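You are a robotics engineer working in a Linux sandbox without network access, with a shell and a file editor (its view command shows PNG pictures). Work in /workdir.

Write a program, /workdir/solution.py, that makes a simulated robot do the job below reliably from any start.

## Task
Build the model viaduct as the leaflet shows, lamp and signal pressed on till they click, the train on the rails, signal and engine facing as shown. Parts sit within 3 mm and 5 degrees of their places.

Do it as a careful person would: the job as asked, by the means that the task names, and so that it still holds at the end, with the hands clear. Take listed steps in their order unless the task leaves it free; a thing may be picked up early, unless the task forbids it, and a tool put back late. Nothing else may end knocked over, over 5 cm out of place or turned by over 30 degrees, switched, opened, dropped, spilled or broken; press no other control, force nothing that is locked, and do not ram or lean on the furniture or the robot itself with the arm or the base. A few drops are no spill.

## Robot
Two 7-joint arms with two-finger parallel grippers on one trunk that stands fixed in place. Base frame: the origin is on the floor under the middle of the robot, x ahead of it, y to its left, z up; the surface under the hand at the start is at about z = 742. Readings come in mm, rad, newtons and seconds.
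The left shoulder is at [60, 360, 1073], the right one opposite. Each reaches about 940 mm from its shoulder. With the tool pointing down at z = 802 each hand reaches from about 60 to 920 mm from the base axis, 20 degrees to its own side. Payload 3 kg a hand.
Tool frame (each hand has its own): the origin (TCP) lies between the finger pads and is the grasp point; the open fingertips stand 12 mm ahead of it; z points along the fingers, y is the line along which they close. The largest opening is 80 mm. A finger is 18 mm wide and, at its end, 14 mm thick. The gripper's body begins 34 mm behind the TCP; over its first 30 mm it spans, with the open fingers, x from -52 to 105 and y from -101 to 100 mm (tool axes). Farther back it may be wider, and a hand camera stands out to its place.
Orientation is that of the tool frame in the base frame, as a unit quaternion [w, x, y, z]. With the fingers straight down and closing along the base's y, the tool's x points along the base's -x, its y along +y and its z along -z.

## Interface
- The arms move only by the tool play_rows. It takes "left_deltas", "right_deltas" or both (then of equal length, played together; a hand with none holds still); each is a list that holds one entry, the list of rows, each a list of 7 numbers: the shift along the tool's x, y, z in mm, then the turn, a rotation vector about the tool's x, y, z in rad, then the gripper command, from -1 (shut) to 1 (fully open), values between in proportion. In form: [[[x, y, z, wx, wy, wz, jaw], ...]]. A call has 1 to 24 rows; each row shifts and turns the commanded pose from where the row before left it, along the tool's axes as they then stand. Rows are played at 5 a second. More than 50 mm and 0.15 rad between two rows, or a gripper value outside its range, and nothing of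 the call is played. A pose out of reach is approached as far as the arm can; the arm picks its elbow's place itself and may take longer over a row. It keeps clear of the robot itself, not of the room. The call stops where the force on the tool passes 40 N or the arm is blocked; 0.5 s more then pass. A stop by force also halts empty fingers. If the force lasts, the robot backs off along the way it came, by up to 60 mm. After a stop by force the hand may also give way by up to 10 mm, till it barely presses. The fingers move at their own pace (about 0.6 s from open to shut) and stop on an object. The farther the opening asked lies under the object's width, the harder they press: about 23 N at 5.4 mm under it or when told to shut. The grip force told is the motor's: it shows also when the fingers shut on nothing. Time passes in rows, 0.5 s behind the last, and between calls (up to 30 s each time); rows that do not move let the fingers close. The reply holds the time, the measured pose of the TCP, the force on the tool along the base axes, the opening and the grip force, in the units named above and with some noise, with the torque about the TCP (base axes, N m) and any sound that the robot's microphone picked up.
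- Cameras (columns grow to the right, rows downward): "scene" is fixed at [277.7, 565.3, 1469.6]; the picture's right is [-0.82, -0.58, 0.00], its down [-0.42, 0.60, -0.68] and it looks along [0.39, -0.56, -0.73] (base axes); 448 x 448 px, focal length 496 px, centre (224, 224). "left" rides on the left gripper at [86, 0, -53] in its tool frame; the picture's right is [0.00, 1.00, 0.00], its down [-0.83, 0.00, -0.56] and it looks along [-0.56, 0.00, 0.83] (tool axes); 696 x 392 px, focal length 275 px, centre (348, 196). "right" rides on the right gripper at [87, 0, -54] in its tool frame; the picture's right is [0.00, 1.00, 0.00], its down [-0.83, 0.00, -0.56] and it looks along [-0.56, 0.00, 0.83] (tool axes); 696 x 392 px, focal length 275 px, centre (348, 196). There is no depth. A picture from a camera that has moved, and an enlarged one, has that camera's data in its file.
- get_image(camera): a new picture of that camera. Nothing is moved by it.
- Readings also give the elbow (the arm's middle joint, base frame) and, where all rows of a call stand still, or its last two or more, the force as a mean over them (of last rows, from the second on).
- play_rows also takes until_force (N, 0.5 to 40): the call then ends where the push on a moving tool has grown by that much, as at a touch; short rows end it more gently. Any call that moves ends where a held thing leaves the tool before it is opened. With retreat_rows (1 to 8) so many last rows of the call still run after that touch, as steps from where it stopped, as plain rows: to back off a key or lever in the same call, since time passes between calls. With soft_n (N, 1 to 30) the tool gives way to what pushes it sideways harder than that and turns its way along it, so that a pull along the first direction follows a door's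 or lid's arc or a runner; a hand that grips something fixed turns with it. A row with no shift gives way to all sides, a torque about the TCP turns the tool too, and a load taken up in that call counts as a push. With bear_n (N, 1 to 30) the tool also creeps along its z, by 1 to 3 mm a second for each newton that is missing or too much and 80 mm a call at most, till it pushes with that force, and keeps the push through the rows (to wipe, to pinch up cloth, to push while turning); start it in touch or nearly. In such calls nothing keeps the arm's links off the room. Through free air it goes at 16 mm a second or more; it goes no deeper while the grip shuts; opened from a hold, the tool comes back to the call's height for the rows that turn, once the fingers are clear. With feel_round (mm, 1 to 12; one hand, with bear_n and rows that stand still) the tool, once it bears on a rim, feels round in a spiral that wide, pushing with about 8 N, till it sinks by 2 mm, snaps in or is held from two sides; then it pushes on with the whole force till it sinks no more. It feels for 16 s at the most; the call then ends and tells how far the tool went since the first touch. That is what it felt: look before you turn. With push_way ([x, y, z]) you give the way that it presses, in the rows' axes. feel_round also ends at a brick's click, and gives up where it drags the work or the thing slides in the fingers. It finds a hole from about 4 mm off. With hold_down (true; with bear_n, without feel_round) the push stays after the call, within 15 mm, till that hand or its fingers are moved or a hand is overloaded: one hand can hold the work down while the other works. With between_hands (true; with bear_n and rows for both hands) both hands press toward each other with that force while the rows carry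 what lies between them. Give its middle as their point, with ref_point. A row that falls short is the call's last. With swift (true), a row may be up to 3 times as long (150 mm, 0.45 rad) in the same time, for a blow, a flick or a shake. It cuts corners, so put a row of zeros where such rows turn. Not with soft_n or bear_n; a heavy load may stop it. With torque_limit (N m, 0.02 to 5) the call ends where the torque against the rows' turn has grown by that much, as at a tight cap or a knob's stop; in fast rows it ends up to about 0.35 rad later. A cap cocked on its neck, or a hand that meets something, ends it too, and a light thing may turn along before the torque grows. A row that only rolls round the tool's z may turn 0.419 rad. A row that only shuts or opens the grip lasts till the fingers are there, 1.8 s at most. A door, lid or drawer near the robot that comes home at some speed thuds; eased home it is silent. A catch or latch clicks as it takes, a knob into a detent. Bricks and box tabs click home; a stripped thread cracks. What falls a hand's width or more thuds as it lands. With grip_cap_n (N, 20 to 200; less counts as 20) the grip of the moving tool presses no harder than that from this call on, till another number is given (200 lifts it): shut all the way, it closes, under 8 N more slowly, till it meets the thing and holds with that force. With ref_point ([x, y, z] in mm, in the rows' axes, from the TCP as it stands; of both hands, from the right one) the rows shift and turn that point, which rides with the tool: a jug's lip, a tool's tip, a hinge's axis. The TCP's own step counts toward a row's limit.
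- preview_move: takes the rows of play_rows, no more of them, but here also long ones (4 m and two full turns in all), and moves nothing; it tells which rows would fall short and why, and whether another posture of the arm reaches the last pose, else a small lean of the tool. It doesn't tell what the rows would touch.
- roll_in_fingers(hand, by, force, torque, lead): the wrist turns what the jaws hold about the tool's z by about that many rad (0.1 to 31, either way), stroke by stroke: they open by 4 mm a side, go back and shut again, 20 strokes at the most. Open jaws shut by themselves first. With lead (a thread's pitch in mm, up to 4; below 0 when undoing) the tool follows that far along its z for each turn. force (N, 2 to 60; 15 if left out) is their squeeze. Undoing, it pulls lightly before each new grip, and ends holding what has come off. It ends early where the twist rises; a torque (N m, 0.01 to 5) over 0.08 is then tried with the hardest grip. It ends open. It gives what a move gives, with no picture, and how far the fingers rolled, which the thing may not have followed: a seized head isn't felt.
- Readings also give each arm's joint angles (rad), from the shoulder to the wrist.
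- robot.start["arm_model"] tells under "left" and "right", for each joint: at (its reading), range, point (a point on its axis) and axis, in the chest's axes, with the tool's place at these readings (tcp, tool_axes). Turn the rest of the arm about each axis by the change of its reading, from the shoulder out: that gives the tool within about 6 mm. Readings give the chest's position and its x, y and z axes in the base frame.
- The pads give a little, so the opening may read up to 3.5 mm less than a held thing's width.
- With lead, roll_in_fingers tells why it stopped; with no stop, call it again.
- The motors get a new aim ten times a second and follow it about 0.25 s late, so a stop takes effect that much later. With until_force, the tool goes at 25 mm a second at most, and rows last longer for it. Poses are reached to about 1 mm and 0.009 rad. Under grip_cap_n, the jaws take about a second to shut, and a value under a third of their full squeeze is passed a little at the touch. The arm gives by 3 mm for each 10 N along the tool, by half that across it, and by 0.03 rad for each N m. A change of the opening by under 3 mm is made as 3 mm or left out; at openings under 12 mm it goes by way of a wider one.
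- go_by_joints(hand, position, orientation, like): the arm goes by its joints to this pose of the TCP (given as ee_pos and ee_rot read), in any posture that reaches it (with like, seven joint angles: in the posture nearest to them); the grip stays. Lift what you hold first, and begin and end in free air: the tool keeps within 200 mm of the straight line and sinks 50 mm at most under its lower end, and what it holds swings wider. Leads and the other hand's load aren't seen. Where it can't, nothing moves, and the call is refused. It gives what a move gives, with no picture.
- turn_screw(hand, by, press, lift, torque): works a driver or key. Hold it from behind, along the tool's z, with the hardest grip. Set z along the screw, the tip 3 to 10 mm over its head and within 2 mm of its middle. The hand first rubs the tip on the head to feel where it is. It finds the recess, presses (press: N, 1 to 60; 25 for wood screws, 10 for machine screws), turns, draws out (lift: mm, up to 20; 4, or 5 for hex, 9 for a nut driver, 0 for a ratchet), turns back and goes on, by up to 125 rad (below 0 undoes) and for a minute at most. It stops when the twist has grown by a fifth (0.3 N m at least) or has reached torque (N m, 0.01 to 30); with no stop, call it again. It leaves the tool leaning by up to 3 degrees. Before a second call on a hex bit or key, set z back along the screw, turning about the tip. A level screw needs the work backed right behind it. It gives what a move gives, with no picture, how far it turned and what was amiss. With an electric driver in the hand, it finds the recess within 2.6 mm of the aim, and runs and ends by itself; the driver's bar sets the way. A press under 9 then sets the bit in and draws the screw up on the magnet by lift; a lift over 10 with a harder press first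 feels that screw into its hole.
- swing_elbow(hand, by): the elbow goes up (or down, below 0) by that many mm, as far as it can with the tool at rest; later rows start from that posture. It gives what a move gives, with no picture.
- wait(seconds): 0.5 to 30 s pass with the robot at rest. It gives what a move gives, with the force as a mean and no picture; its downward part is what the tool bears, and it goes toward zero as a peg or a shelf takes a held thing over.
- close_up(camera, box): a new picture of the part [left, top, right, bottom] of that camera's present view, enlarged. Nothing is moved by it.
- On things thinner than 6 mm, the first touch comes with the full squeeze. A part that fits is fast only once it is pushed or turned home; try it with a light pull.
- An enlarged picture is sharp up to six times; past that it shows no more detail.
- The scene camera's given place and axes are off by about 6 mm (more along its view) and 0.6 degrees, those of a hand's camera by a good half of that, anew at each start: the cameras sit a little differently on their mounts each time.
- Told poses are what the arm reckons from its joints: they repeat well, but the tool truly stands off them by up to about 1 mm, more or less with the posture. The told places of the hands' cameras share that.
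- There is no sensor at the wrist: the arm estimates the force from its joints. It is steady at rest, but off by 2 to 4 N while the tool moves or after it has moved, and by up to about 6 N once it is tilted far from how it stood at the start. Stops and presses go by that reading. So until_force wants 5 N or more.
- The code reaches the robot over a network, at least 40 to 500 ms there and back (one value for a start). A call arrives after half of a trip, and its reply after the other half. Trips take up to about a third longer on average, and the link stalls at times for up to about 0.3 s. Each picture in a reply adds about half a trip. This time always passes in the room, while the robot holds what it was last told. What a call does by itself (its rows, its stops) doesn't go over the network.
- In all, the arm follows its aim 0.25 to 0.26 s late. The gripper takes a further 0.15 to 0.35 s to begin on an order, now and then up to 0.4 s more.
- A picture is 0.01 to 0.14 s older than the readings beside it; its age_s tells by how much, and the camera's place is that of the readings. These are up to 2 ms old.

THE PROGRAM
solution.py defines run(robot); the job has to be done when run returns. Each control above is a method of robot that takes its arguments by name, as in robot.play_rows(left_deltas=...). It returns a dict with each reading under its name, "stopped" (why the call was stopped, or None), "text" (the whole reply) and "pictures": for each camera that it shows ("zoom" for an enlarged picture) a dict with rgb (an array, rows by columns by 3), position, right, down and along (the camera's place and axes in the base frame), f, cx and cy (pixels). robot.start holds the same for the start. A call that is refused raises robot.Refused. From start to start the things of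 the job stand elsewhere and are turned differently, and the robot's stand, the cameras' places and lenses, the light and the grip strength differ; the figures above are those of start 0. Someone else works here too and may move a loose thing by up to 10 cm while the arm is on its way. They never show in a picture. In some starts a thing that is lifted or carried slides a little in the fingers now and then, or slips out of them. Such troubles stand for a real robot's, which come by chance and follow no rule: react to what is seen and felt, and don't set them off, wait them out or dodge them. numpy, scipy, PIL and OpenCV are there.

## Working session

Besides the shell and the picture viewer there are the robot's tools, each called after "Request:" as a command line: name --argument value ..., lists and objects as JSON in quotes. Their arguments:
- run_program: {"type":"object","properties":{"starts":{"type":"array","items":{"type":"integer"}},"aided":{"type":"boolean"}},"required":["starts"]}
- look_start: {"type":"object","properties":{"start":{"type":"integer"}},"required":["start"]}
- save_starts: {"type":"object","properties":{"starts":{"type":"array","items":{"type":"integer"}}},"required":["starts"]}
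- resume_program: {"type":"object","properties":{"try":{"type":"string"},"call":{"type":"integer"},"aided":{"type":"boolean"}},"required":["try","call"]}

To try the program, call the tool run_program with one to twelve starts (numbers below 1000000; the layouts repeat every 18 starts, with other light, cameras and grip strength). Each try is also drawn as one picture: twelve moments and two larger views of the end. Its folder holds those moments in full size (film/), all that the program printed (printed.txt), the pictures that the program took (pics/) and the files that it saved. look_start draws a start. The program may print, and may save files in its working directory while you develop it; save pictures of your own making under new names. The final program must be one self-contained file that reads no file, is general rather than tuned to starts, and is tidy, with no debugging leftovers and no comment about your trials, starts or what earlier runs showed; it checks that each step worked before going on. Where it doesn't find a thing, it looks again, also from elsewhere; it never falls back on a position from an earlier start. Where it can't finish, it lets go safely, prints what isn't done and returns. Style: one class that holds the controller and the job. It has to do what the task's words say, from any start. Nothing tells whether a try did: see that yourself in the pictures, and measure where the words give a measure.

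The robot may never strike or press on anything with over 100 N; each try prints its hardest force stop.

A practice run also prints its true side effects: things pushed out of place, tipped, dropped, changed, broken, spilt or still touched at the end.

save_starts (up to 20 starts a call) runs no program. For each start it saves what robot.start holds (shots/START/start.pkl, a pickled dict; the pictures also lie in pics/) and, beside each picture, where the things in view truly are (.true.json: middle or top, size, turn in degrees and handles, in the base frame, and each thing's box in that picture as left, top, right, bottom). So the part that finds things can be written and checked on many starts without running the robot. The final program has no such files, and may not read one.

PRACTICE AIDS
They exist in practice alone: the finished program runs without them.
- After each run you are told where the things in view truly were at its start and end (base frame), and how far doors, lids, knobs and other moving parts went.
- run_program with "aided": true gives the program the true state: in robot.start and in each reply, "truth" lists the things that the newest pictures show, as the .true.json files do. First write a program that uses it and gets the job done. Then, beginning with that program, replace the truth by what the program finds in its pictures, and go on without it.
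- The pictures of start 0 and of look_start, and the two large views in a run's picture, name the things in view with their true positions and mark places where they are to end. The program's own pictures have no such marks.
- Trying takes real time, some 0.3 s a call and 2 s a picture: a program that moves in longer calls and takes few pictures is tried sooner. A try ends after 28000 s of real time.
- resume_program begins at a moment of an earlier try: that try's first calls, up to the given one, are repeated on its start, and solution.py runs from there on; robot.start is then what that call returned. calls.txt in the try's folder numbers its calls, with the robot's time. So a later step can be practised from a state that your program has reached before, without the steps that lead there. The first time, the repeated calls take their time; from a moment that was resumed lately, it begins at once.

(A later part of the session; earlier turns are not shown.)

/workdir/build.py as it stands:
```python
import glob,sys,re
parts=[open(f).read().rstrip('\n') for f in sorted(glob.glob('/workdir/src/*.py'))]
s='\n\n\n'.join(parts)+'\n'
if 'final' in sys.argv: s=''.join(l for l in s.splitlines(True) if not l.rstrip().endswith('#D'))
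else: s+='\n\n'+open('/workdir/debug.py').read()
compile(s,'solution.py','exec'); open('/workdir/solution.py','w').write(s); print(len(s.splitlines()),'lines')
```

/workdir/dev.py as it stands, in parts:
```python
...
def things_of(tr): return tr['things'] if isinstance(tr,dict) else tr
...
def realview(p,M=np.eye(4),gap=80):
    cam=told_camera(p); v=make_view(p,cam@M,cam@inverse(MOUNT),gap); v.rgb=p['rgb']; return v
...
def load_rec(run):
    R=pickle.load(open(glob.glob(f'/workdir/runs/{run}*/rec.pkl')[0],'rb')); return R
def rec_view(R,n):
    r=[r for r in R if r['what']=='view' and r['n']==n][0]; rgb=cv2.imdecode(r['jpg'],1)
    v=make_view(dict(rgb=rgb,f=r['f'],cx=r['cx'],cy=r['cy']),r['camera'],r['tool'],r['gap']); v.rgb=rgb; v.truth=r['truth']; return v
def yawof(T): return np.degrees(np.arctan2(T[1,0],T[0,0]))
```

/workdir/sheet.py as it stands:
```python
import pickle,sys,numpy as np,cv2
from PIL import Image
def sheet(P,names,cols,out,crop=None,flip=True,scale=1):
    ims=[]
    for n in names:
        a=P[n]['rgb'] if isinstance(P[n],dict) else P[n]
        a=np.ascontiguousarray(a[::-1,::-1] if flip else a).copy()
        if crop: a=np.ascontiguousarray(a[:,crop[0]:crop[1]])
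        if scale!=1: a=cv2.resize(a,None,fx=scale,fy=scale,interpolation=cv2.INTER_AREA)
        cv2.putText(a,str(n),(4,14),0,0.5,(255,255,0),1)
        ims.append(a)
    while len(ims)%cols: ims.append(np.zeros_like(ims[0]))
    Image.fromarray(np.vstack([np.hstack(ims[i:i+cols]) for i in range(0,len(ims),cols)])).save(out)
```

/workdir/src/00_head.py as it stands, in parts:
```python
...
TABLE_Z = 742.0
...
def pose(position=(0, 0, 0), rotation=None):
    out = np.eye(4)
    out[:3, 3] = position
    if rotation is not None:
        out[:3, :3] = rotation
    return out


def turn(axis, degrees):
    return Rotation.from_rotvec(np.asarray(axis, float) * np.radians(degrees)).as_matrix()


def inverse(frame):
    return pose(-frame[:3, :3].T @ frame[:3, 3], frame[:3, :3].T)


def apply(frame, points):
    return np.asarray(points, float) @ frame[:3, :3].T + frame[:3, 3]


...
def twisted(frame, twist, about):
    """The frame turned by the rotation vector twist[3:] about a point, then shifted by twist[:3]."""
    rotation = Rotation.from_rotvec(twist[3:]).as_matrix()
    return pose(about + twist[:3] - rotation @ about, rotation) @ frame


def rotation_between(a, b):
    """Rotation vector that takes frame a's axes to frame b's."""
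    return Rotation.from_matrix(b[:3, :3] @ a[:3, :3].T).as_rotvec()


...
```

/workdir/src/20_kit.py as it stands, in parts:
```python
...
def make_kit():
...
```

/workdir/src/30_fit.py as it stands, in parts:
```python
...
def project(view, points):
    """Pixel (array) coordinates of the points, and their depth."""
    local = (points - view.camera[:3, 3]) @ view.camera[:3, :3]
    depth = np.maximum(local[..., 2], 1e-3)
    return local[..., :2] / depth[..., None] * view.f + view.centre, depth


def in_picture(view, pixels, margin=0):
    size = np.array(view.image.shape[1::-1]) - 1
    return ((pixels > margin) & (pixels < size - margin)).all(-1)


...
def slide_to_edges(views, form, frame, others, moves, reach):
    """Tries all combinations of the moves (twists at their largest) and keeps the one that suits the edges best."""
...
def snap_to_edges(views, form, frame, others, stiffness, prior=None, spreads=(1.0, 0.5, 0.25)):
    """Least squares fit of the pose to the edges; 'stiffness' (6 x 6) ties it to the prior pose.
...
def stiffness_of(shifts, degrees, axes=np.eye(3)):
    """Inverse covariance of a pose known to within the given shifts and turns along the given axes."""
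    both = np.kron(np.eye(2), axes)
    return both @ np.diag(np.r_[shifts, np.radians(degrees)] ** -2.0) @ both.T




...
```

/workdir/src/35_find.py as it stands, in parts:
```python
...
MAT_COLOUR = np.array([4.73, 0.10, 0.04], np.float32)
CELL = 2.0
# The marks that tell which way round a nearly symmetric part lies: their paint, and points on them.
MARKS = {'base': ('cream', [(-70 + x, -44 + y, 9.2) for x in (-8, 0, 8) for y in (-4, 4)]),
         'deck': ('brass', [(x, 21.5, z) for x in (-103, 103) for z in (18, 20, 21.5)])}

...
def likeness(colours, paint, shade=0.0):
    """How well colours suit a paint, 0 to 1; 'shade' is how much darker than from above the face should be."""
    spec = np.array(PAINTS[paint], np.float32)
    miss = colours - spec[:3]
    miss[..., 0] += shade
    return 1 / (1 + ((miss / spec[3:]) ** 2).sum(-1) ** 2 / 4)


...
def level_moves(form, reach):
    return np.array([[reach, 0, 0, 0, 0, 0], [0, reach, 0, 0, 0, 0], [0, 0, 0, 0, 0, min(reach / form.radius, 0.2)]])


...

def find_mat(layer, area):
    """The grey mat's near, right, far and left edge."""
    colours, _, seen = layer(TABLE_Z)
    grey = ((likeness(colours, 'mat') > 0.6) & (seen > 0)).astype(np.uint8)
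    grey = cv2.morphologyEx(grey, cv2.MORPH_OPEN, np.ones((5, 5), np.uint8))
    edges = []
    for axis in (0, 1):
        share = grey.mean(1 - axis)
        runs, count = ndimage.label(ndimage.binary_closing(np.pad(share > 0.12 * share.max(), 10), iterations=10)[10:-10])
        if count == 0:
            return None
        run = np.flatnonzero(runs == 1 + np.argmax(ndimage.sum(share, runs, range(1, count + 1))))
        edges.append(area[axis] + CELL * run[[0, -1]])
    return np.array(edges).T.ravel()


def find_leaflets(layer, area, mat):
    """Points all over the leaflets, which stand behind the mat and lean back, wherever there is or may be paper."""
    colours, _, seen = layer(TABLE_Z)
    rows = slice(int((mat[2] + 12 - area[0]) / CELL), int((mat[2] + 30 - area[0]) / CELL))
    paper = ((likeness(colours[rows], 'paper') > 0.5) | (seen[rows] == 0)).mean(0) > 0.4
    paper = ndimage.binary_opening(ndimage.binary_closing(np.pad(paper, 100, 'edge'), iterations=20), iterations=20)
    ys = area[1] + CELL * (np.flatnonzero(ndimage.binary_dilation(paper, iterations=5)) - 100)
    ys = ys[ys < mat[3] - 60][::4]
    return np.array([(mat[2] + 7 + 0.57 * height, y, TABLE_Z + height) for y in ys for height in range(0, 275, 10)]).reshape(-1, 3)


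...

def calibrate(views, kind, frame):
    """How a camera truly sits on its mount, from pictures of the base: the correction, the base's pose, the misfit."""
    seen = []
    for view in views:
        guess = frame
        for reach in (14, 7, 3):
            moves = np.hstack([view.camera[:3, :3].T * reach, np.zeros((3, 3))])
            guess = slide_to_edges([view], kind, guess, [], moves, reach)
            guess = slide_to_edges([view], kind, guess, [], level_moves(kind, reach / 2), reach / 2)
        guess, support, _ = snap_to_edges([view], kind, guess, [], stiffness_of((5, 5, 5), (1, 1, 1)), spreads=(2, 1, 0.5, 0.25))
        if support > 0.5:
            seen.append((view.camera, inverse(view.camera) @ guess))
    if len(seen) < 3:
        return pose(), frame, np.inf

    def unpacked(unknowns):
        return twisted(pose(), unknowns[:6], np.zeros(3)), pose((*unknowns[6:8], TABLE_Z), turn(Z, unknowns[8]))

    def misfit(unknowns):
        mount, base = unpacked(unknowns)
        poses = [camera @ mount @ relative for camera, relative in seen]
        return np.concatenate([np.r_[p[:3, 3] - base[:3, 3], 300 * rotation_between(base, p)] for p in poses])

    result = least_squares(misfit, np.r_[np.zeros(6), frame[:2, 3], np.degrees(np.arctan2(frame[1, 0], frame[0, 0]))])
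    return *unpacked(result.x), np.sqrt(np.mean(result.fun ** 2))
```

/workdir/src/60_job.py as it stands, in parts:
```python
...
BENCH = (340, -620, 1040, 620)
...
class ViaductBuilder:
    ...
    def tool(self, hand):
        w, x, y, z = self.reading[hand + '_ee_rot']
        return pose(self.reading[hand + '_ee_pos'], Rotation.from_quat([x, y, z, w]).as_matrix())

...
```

```bash
cd /workdir; python - <<'E'
s=open('src/35_find.py').read()
a=s.index("def calibrate(")
s=s[:a]+'''def sight_base(view, kind, frame, reaches):
    """The base's pose as one picture shows it and the weight (root of the information) of that; None if unclear."""
    if in_picture(view, project(view, apply(frame, kind.edges.points))[0], 10).mean() < 0.4:
        return None
    for reach in reaches:
        frame = slide_to_edges([view], kind, frame, [], np.hstack([view.camera[:3, :3].T * reach, np.zeros((3, 3))]), reach)
        frame = slide_to_edges([view], kind, frame, [], level_moves(kind, reach / 2), reach / 2)
    frame, support, information = snap_to_edges([view], kind, frame, [], stiffness_of((5, 5, 5), (1, 1, 1)), spreads=(2, 1, 0.5, 0.25))
    spread = np.linalg.inv(information + stiffness_of((5, 5, 5), (1, 1, 1))) + np.linalg.inv(stiffness_of((0.3, 0.3, 0.3), (0.06, 0.06, 0.06)))
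    print('   sight',round(support,2),frame[:3,3],np.sqrt(np.diag(np.linalg.inv(information)))*[1,1,1,57,57,57]) if VERBOSE else 0 #D
    return (frame, np.linalg.cholesky(np.linalg.inv(spread)).T) if support > 0.5 else None


def calibrate(views, kind, frame, reaches):
    """How a camera truly sits on its mount, from pictures of the base: the correction, the base's pose, the misfit."""
    sightings = [(view.camera, *sighting) for view in views if (sighting := sight_base(view, kind, frame, reaches))]
    if len(sightings) < 3:
        return pose(), frame, np.inf

    def unpacked(unknowns):
        return twisted(pose(), unknowns[:6], np.zeros(3)), pose((*unknowns[6:8], TABLE_Z), turn(Z, unknowns[8]))

    def misfit(unknowns):
        mount, base = unpacked(unknowns)
        misses = [unknowns[:6] / (5, 5, 5, 0.01, 0.01, 0.01)]
        for camera, seen, weight in sightings:
            seen = camera @ mount @ inverse(camera) @ seen
            misses.append(weight @ np.r_[apply(seen, kind.centre) - apply(base, kind.centre), rotation_between(base, seen)])
        return np.concatenate(misses)

    guess = np.r_[np.zeros(6), frame[:2, 3], np.degrees(np.arctan2(frame[1, 0], frame[0, 0]))]
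    result = least_squares(misfit, guess, loss='soft_l1', x_scale='jac')
    print('   res',result.fun[6:].reshape(-1,6), 'sd',np.sqrt(np.diag(np.linalg.inv(result.jac.T@result.jac)))*[1,1,1,57,57,57,1,1,1]) if VERBOSE else 0 #D
    return *unpacked(result.x), np.sqrt(np.mean(result.fun ** 2))
'''
s=s.replace("CELL = 2.0\n","CELL = 2.0\nMAT_SIZE = np.array([330, 760])\nVERBOSE = False #D\n")
a=s.index("def find_mat"); b=s.index("def find_leaflets")
s=s[:a]+'''def find_mat(layer, area):
    """The grey mat's near, right, far and left edge."""
    colours, _, seen = layer(TABLE_Z)
    grey = np.where(seen > 0, likeness(colours, 'mat') - likeness(colours, 'wood') - likeness(colours, 'baize') - 0.1, 0)
    cover = cv2.matchTemplate(grey.astype(np.float32), np.ones((MAT_SIZE / CELL).astype(int), np.float32), cv2.TM_CCORR)
    corner = area[:2] + CELL * (np.array(np.unravel_index(cover.argmax(), cover.shape)) - 0.5)
    return np.r_[corner, corner + MAT_SIZE]


'''+s[b:]
s=s.replace("mat[2] + 7 + 0.57","mat[2] + 4 + 0.57")
open('src/35_find.py','w').write(s)
E
cat > d12.py <<'E'
from dev import *
import dev
K=make_kit(); R=load_rec('008_start1'); B=pose((620,-82,742),turn(Z,-86))
print(find_mat(cache(partial(plan_layer,[rec_view(R,0)],BENCH)),BENCH))
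dev.VERBOSE=True
for ns in (range(1,9),range(9,19)):
    vs=[rec_view(R,n) for n in ns]
    for v in vs: v.camera=v.tool@inverse(pose())@(inverse(v.tool)@v.camera)
    e,f,m=calibrate(vs,K['base'],B,(7,3)); print(e[:3,3],np.degrees(rotation_between(pose(),e)),f[:3,3],yawof(f),m)
dev.VERBOSE=False
for s in (0,1,2,4,9,11,15,16):
    P=pickle.load(open(f'runs/007_start{s}/pics.pkl','rb')); t=things_of(P['start']['truth'])[0]; B=pose((*t['centre'][:2],742),turn(Z,t['yaw']))
    print(s,t['centre'],t['yaw'],find_mat(cache(partial(plan_layer,[realview(P['wide_left'])],BENCH)),BENCH))
    for h in ('left','right'):
      for use in (4,10):
        vs=[realview(P[f'{c}_{h}{i}']) for c,n in (('c',4),('s',6)) for i in range(n)][:use]
        e,f,m=calibrate(vs,K['base'],B,(14,7,3)); print('  ',h,use,e[:3,3],np.degrees(rotation_between(pose(),e)),f[:2,3],round(yawof(f),2),round(m,2))
E
python d12.py
```

```text
[ 469. -449.  799.  311.]
   sight 0.87 [619.93 -82.36 741.93] [0.16 0.08 0.23 0.12 0.15 0.07]
   sight 0.82 [620.18 -81.87 741.86] [0.09 0.18 0.28 0.1  0.23 0.06]
   sight 0.89 [619.81 -82.3  742.44] [0.05 0.07 0.16 0.1  0.23 0.04]
   sight 0.85 [619.88 -81.61 741.91] [0.13 0.13 0.18 0.09 0.12 0.06]
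   sight 0.87 [620.04 -84.16 741.75] [0.21 0.1  0.41 0.22 0.25 0.1 ]
   sight 0.8 [618.52 -83.55 743.14] [0.26 0.14 0.51 0.23 0.31 0.11]
   sight 0.76 [617.38 -83.94 743.5 ] [0.33 0.39 0.62 0.27 0.38 0.15]
   sight 0.82 [617.79 -81.63 744.94] [0.2  0.58 0.91 0.48 0.63 0.14]
   res [[ 0.55  0.19 -0.68  0.52  0.38  1.03]
 [ 0.55  0.25 -0.72  0.18 -0.43  0.12]
 [-0.5  -1.02  0.71  2.   -1.22  0.14]
 [-0.22  2.12 -0.27  0.45 -0.45  0.55]
 [-0.2  -1.19 -0.03  1.42 -1.08 -1.25]
 [-0.38  0.55  1.1  -0.51 -0.14  0.23]
 [-0.51  0.12  0.56 -1.35 -0.01 -0.64]
 [ 0.98 -0.44  2.02 -0.34  0.53  0.03]] sd [0.45 0.46 0.25 0.06 0.07 0.06 0.28 0.31 0.07]
[-2.26 -0.18  0.27] [-0.07  0.43 -0.44] [620.06 -82.17 742.  ] -86.54775255587343 0.793704286742161
   sight 0.88 [619.93 -81.64 741.77] [0.17 0.08 0.23 0.12 0.15 0.08]
   sight 0.87 [619.88 -81.55 742.2 ] [0.07 0.15 0.23 0.1  0.2  0.05]
   sight 0.88 [620.02 -81.6  742.09] [0.06 0.08 0.18 0.12 0.24 0.04]
   sight 0.83 [619.94 -81.57 741.91] [0.13 0.15 0.21 0.08 0.14 0.06]
   sight 0.87 [619.51 -80.61 742.03] [0.22 0.13 0.43 0.24 0.26 0.11]
   sight 0.85 [618.73 -80.26 741.21] [0.26 0.27 0.52 0.26 0.27 0.13]
   sight 0.88 [618.52 -82.21 744.29] [0.13 0.37 0.74 0.44 0.72 0.1 ]
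   sight 0.89 [619.51 -82.02 743.24] [0.11 0.12 0.5  0.27 0.8  0.07]
   res [[-0.   -0.25 -0.94  1.02  0.23  0.77]
 [-0.26  0.4   0.54  0.13 -1.58 -0.18]
 [-0.47  0.35  0.3  -0.33 -2.95 -0.22]
 [-0.03  0.43 -0.89  0.6   0.55  0.13]
 [ 0.35  0.08  0.41  0.08 -1.09  0.05]
 [-0.81 -0.21 -1.85  0.29 -1.21  0.21]
 [ 0.31 -0.78  3.03  1.78 -0.11  0.62]
 [ 1.03 -0.19  1.18  0.11  0.46 -0.02]] sd [0.4  0.44 0.22 0.06 0.06 0.06 0.24 0.25 0.07]
[ 1.37 -0.93  0.09] [-0.17 -0.27  0.28] [619.98 -81.73 742.  ] -86.47624807900584 0.8684030264456737
0 [643.0, -15.0, 750.0] -90.0 [ 461. -405.  791.  355.]
   left 4 [ 0.1   0.74 -8.6 ] [-0.31 -0.07  0.1 ] [642.78 -15.93] -90.07 0.57
   left 10 [-0.07  0.82 -8.65] [-0.29 -0.03  0.04] [642.82 -15.9 ] -90.0 0.52
   right 4 [-0.65  2.    1.7 ] [ 0.18  0.14 -0.05] [644.39 -15.54] -89.72 0.58
   right 10 [0.08 2.07 1.67] [0.19 0.01 0.22] [644.33 -15.56] -90.03 0.64
1 [620.0, -82.0, 750.0] -86.0 [ 467. -449.  797.  311.]
   left 4 [ 3.24 -0.24  2.91] [ 0.22 -0.15  0.12] [619.99 -82.02] -86.71 0.41
   left 10 [ 2.41 -0.32  3.08] [ 0.2   0.01 -0.1 ] [620.01 -82.03] -86.45 0.76
   right 4 [ 1.26  0.35 -3.02] [-0.14  0.25 -0.18] [620.05 -81.67] -86.22 0.74
   right 10 [ 2.05  0.44 -2.88] [-0.12  0.1   0.05] [620.05 -81.7 ] -86.5 0.8
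2 [743.0, -65.0, 750.0] -90.0 [ 571. -453.  901.  307.]
   left 4 [ 2.03 -0.55 -0.24] [0.26 0.36 0.15] [742.36 -64.87] -89.9 0.36
   left 10 [ 2.37 -0.52 -0.22] [0.26 0.29 0.22] [742.34 -64.81] -90.0 0.36
   right 4 [ 3.53 -3.92  2.87] [ 0.23  0.22 -0.02] [741.88 -64.78] -89.94 0.62
   right 10 [ 4.09 -3.93  2.89] [0.23 0.12 0.11] [741.86 -64.82] -90.09 0.59
4 [640.0, 75.0, 750.0] 93.0 [ 471. -301.  801.  459.]
   left 4 [-0.26 -1.97  6.12] [0.04 0.19 0.17] [640.07  74.16] 92.29 0.49
   left 10 [-1.2  -1.96  6.21] [ 0.03  0.37 -0.13] [639.98  74.15] 92.62 0.58
   right 4 [-2.    0.28  0.75] [0.2  0.18 0.01] [639.96  74.04] 92.86 0.53
   right 10 [-1.48  0.26  0.76] [0.19 0.07 0.21] [639.96  74.04] 92.63 0.62
9 [743.0, -65.0, 750.0] -90.0 [ 565. -447.  895.  313.]
   left 4 [0.68 1.62 1.77] [-0.02  0.06 -0.13] [742.13 -64.88] -90.14 0.16
   left 10 [0.33 1.69 1.79] [-0.01  0.13 -0.24] [742.16 -64.85] -90.0 0.27
   right 4 [ 3.33 -2.35  1.93] [-0.24 -0.1   0.15] [741.76 -65.31] -90.49 0.7
   right 10 [ 2.73 -2.3   1.93] [-0.23  0.01 -0.05] [741.78 -65.22] -90.23 0.69
11 [685.0, 95.0, 750.0] -95.0 [ 519. -287.  849.  473.]
   left 4 [-2.44 -0.88  0.99] [-0.01 -0.63  0.08] [685.6   94.51] -94.96 0.84
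   left 10 [-3.7  -0.92  1.18] [-0.03 -0.37 -0.21] [685.63  94.42] -94.6 1.01
   right 4 [ 0.61 -3.69  1.62] [ 0.19 -0.15  0.02] [685.31  93.98] -94.75 0.38
   right 10 [ 0.57 -3.82  1.74] [ 0.15 -0.14 -0.01] [685.25  93.97] -94.73 0.67
15 [693.0, -65.0, 750.0] -90.0 [ 515. -447.  845.  313.]
   left 4 [-1.31  1.67 -1.29] [ 0.03 -0.02 -0.  ] [692.95 -65.33] -89.96 0.74
   left 10 [-1.6   1.7  -1.14] [ 0.03  0.05 -0.07] [693.   -65.39] -89.87 0.81
   right 4 [ 0.51 -3.26 -2.12] [-0.06  0.23  0.01] [693.4  -64.59] -89.75 0.63
   right 10 [ 1.39 -3.35 -1.9 ] [-0.08  0.07  0.25] [693.36 -64.57] -90.02 0.77
16 [628.0, -70.0, 750.0] -92.0 [ 469. -449.  799.  311.]
   left 4 [ 2.07 -1.94 -1.21] [ 0.24 -0.18  0.36] [627.17 -69.17] -92.01 0.51
   left 10 [ 1.17 -1.97 -1.13] [ 0.23 -0.    0.1 ] [627.19 -69.19] -91.7 0.61
   right 4 [-0.43  1.27 -7.79] [-0.12 -0.08  0.06] [627.31 -70.24] -91.54 0.61
   right 10 [ 0.23  1.48 -7.72] [-0.07 -0.21  0.19] [627.34 -70.26] -91.73 0.63
```

```bash
cd /workdir; ls; wc -l src/*.py debug.py build.py dev.py; cat src/00_head.py src/10_solids.py
```

```text
build.py
cal.pkl
d1.py
d10.py
d11.py
d12.py
d2.py
d3.py
d4.py
d5.py
d6.py
d7.py
d8.py
d9.py
debug.py
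dev.py
dims.py
lib0.py
o1.txt
o2.txt
pics
runs
sheet.py
shots
solution.py
src
start0
t_ik.py
t_plan.py
t_why.py
tab.py
v
   69 src/00_head.py
  177 src/10_solids.py
  167 src/20_kit.py
  151 src/30_fit.py
  322 src/35_find.py
   55 src/40_arm.py
  136 src/50_grasp.py
  528 src/60_job.py
   43 debug.py
    6 build.py
   30 dev.py
 1684 total
"""Builds the model viaduct: finds the parts with the hand cameras and puts them in, step by step."""
from functools import cache, partial
from itertools import combinations, islice, product
from types import SimpleNamespace

import cv2
import numpy as np
from scipy import ndimage
from scipy.optimize import least_squares
from scipy.spatial import ConvexHull
from scipy.spatial.transform import Rotation

TABLE_Z = 742.0
X, Y, Z = np.eye(3)
ELBOW_UP = np.array([0.0, 0.2, 0.0, 1.9, 0.0, 1.0, 0.0])
STRETCHED_ELBOW = 0.47


# ---------------------------------------------------------------- poses (4 x 4, mm)

def pose(position=(0, 0, 0), rotation=None):
    out = np.eye(4)
    out[:3, 3] = position
    if rotation is not None:
        out[:3, :3] = rotation
    return out


def turn(axis, degrees):
    return Rotation.from_rotvec(np.asarray(axis, float) * np.radians(degrees)).as_matrix()


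def inverse(frame):
    return pose(-frame[:3, :3].T @ frame[:3, 3], frame[:3, :3].T)


def apply(frame, points):
    return np.asarray(points, float) @ frame[:3, :3].T + frame[:3, 3]


def shifted(frame, shift):
    return pose(frame[:3, 3] + shift, frame[:3, :3])


def twisted(frame, twist, about):
    """The frame turned by the rotation vector twist[3:] about a point, then shifted by twist[:3]."""
    rotation = Rotation.from_rotvec(twist[3:]).as_matrix()
    return pose(about + twist[:3] - rotation @ about, rotation) @ frame


def rotation_between(a, b):
    """Rotation vector that takes frame a's axes to frame b's."""
    return Rotation.from_matrix(b[:3, :3] @ a[:3, :3].T).as_rotvec()


def angle_between(a, b):
    return np.degrees(np.linalg.norm(rotation_between(a, b)))


def unit(vectors):
    return vectors / np.maximum(np.linalg.norm(vectors, axis=-1, keepdims=True), 1e-9)




def upright_like(frame, other):
    """The frame turned about its own z to head the way the other does."""
    x = other[:3, 0] @ frame[:3, :3]
    return frame @ pose(rotation=turn(Z, np.degrees(np.arctan2(x[1], x[0]))))
# ---------------------------------------------------------------- shapes made of convex solids

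def solid(points, paint, top=None):
    """Convex hull of the points; 'top' is the paint of the faces that look up."""
    points = np.array(points, float)
    planes = []
    for plane in ConvexHull(points).equations:
        if not any(np.allclose(plane, other, atol=1e-4) for other in planes):
            planes.append(plane)
    planes = np.array(planes)
    on_plane = np.abs(points @ planes[:, :3].T + planes[:, 3]) < 1e-3
    edges = []
    for f, g in combinations(range(len(planes)), 2):
        shared = np.flatnonzero(on_plane[:, f] & on_plane[:, g])
        if len(shared) == 2:
            edges.append((*shared, f, g))
    paints = [top if top and plane[2] > 0.6 else paint for plane in planes]
    return SimpleNamespace(points=points, planes=planes, edges=edges, on_plane=on_plane, paints=paints)


def box(xs, ys, zs, paint, top=None):
    return solid(list(product(xs, ys, zs)), paint, top)


def block(length, width, zs, paint, top=None, at=(0, 0), chamfer=(0, 0)):
    """Upright box about a centre, with its lower and upper edges chamfered."""
    levels = [(zs[0] + chamfer[0], 0), (zs[1] - chamfer[1], 0)]
    levels += [(z, cut) for z, cut in zip(zs, chamfer) if cut]
    return solid([(at[0] + a * (length / 2 - cut), at[1] + b * (width / 2 - cut), z)
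                  for z, cut in levels for a in (-1, 1) for b in (-1, 1)], paint, top)


def lathe(profile, paint, at=(0, 0), sides=8, along_x=False):
    """Body turned from (radius, height) pairs about an upright axis, or about one along x at (y, z)."""
    angles = (np.arange(sides) + 0.5) * 2 * np.pi / sides
    points = np.array([(at[0] + r * np.cos(a), at[1] + r * np.sin(a), h) for r, h in profile for a in angles])
    return solid(points[:, [2, 0, 1]] if along_x else points, paint)


def plate(xs, ys, zs, pockets, paint, top=None):
    """Slab with rectangular holes (x, y, length, width) through it, as a list of boxes."""
    cuts = sorted({*xs, *(x + s * length / 2 for x, _, length, _ in pockets for s in (-1, 1))})
    boxes = []
    for x0, x1 in zip(cuts, cuts[1:]):
        stops = sorted([*ys] + [y + s * width / 2 for x, y, length, width in pockets for s in (-1, 1)
                                if abs((x0 + x1) / 2 - x) < length / 2])
        boxes += [box((x0, x1), span, zs, paint, top) for span in zip(stops[::2], stops[1::2])
                  if span[1] - span[0] > 0.01]
    return boxes


def stack_planes(solids):
    planes = np.zeros((len(solids), max(len(s.planes) for s in solids), 4))
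    planes[..., 3] = -1e6
    for row, s in zip(planes, solids):
        row[:len(s.planes)] = s.planes
    return planes


def clearance(planes, points):
    """Distance of each point from each solid: below zero inside, somewhat too small near corners."""
    flat = planes.reshape(-1, 4)
    return (points @ flat[:, :3].T + flat[:, 3]).reshape(len(points), *planes.shape[:2]).max(2)


def hidden(planes, points, eye, skin=0.25):
    """Which points have a solid between them and the eye."""
    flat = planes.reshape(-1, 4)
    size = (len(points), *planes.shape[:2])
    ray = unit(eye - points)
    height = ((points + skin * ray) @ flat[:, :3].T + flat[:, 3] + 0.02).reshape(size)
    slope = (ray @ flat[:, :3].T).reshape(size)
    crossing = -height / np.where(np.abs(slope) < 1e-9, 1e-9, slope)
    enter = np.where(slope <= -1e-9, crossing, 0).max(2).clip(0)
    leave = np.where(slope > -1e-9, crossing, np.inf).min(2)
    return (enter < np.minimum(leave, np.linalg.norm(eye - points, axis=1)[:, None])).any(1)


def edge_samples(solids, planes, spacing):
    """Short pieces of the edges that show: middle, half length as a vector, both face normals, crispness."""
    def occupant(points):
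        inside = clearance(planes, points) < 0
        return np.where(inside.any(1), inside.argmax(1), -1)

    rows, source = [], []
    for number, s in enumerate(solids):
        for i, j, f, g in s.edges:
            a, b = s.points[i], s.points[j]
            count = max(1, round(np.linalg.norm(b - a) / spacing))
            share = (np.arange(count) + 0.5) / count
            middles = a + np.outer(share, b - a)
            normals = s.planes[[f, g], :3]
            buried, seamless, repainted = np.ones(count, bool), np.zeros(count, bool), np.zeros(count, bool)
            for face, normal, other in ((f, *normals), (g, *normals[::-1])):
                onward = 0.2 * unit(other - normal * (other @ normal))
                covered = occupant(middles - onward + 0.05 * normal) >= 0
                buried &= covered
                beyond = occupant(middles + onward - 0.05 * normal)
                flush = (beyond >= 0) & (occupant(middles + onward + 0.05 * normal) < 0) & ~covered
                for k in np.flatnonzero(flush):
                    neighbour = solids[beyond[k]]
                    same = neighbour.paints[np.argmax(neighbour.planes[:, :3] @ normal)] == s.paints[face]
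                    seamless[k] |= same or beyond[k] < number
                    repainted[k] |= not same
            crisp = 1.0 if s.paints[f] != s.paints[g] else 0.5 * (normals[0] @ normals[1] < 0.5)
            for k in np.flatnonzero(~buried & ~seamless):
                rows.append([*middles[k], *(b - a) * 0.42 / count, *normals.ravel(), max(crisp, repainted[k])])
                source.append((number, i, j, share[k]))
    rows = np.array(rows)
    return SimpleNamespace(points=rows[:, :3], half=rows[:, 3:6], normals=rows[:, 6:12].reshape(-1, 2, 3),
                           crisp=rows[:, 12], source=source)


def face_samples(solids, planes, spacing):
    """Evenly strewn points of the outer surface, with normal and paint."""
    random = np.random.default_rng(0)
    points, normals, paints = [], [], []
    for s in solids:
        for f, plane in enumerate(s.planes):
            corners = s.points[s.on_plane[:, f]]
            u = unit(corners[1] - corners[0])
            axes = np.array([u, np.cross(plane[:3], u)])
            flat = (corners - corners[0]) @ axes.T
            grid = np.array(list(product(*(np.arange(low + spacing * random.random(), high, spacing)
                                           for low, high in zip(flat.min(0), flat.max(0)))))).reshape(-1, 2)
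            spots = corners[0] + grid @ axes
            spots = spots[(spots @ s.planes[:, :3].T + s.planes[:, 3]).max(1) < 1e-3]
            spots = spots[clearance(planes, spots + 0.1 * plane[:3]).min(1) > 0]
            points += list(spots)
            normals += [plane[:3]] * len(spots)
            paints += [s.paints[f]] * len(spots)
    return SimpleNamespace(points=np.array(points), normals=np.array(normals), paints=np.array(paints))


def body(solids):
    """Just enough of a shape to block a view or bump into things."""
    corners = np.vstack([s.points for s in solids])
    low, high = corners.min(0), corners.max(0)
    return SimpleNamespace(solids=solids, planes=stack_planes(solids), corners=corners, low=low, high=high,
                           centre=(low + high) / 2, radius=np.linalg.norm(high - low) / 2)


def shape(solids, spacing):
    """A body with samples of its edges and faces, so that it can be fitted to pictures."""
    form = body(solids)
    form.edges = edge_samples(solids, form.planes, spacing)
    form.faces = face_samples(solids, form.planes, spacing * 0.8)
    form.skin = np.vstack([form.corners, form.edges.points, form.faces.points[::2]])
    form.members = [(form, pose())]
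    return form


def assembly(members):
    """Several (shape, pose) pairs as one shape, good for fitting its edges."""
    def gathered(field, moved):
        return np.concatenate([moved(frame, getattr(form.edges, field)) for form, frame in members])

    def turned(frame, vectors):
        return vectors @ frame[:3, :3].T

    edges = SimpleNamespace(points=gathered('points', apply), half=gathered('half', turned),
                            normals=gathered('normals', turned), crisp=gathered('crisp', lambda _, crisp: crisp))
    low, high = edges.points.min(0), edges.points.max(0)
    return SimpleNamespace(edges=edges, members=members, centre=(low + high) / 2, radius=np.linalg.norm(high - low) / 2)


def gap_between(form, frame, cloud, limit):
    """The least distance, up to the limit, from a shape to a cloud of points."""
    local = (cloud - frame[:3, 3]) @ frame[:3, :3]
    for axis in (2, 0, 1):
        local = local[(local[:, axis] > form.low[axis] - limit) & (local[:, axis] < form.high[axis] + limit)]
    return min(limit, clearance(form.planes, local).min()) if len(local) else limit


def height_over_table(form, frames):
    """The height of a shape's lowest corner, for one pose or an array of them."""
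    return (frames[..., 2, :3] @ form.corners.T).min(-1) + frames[..., 2, 3] - TABLE_Z
```

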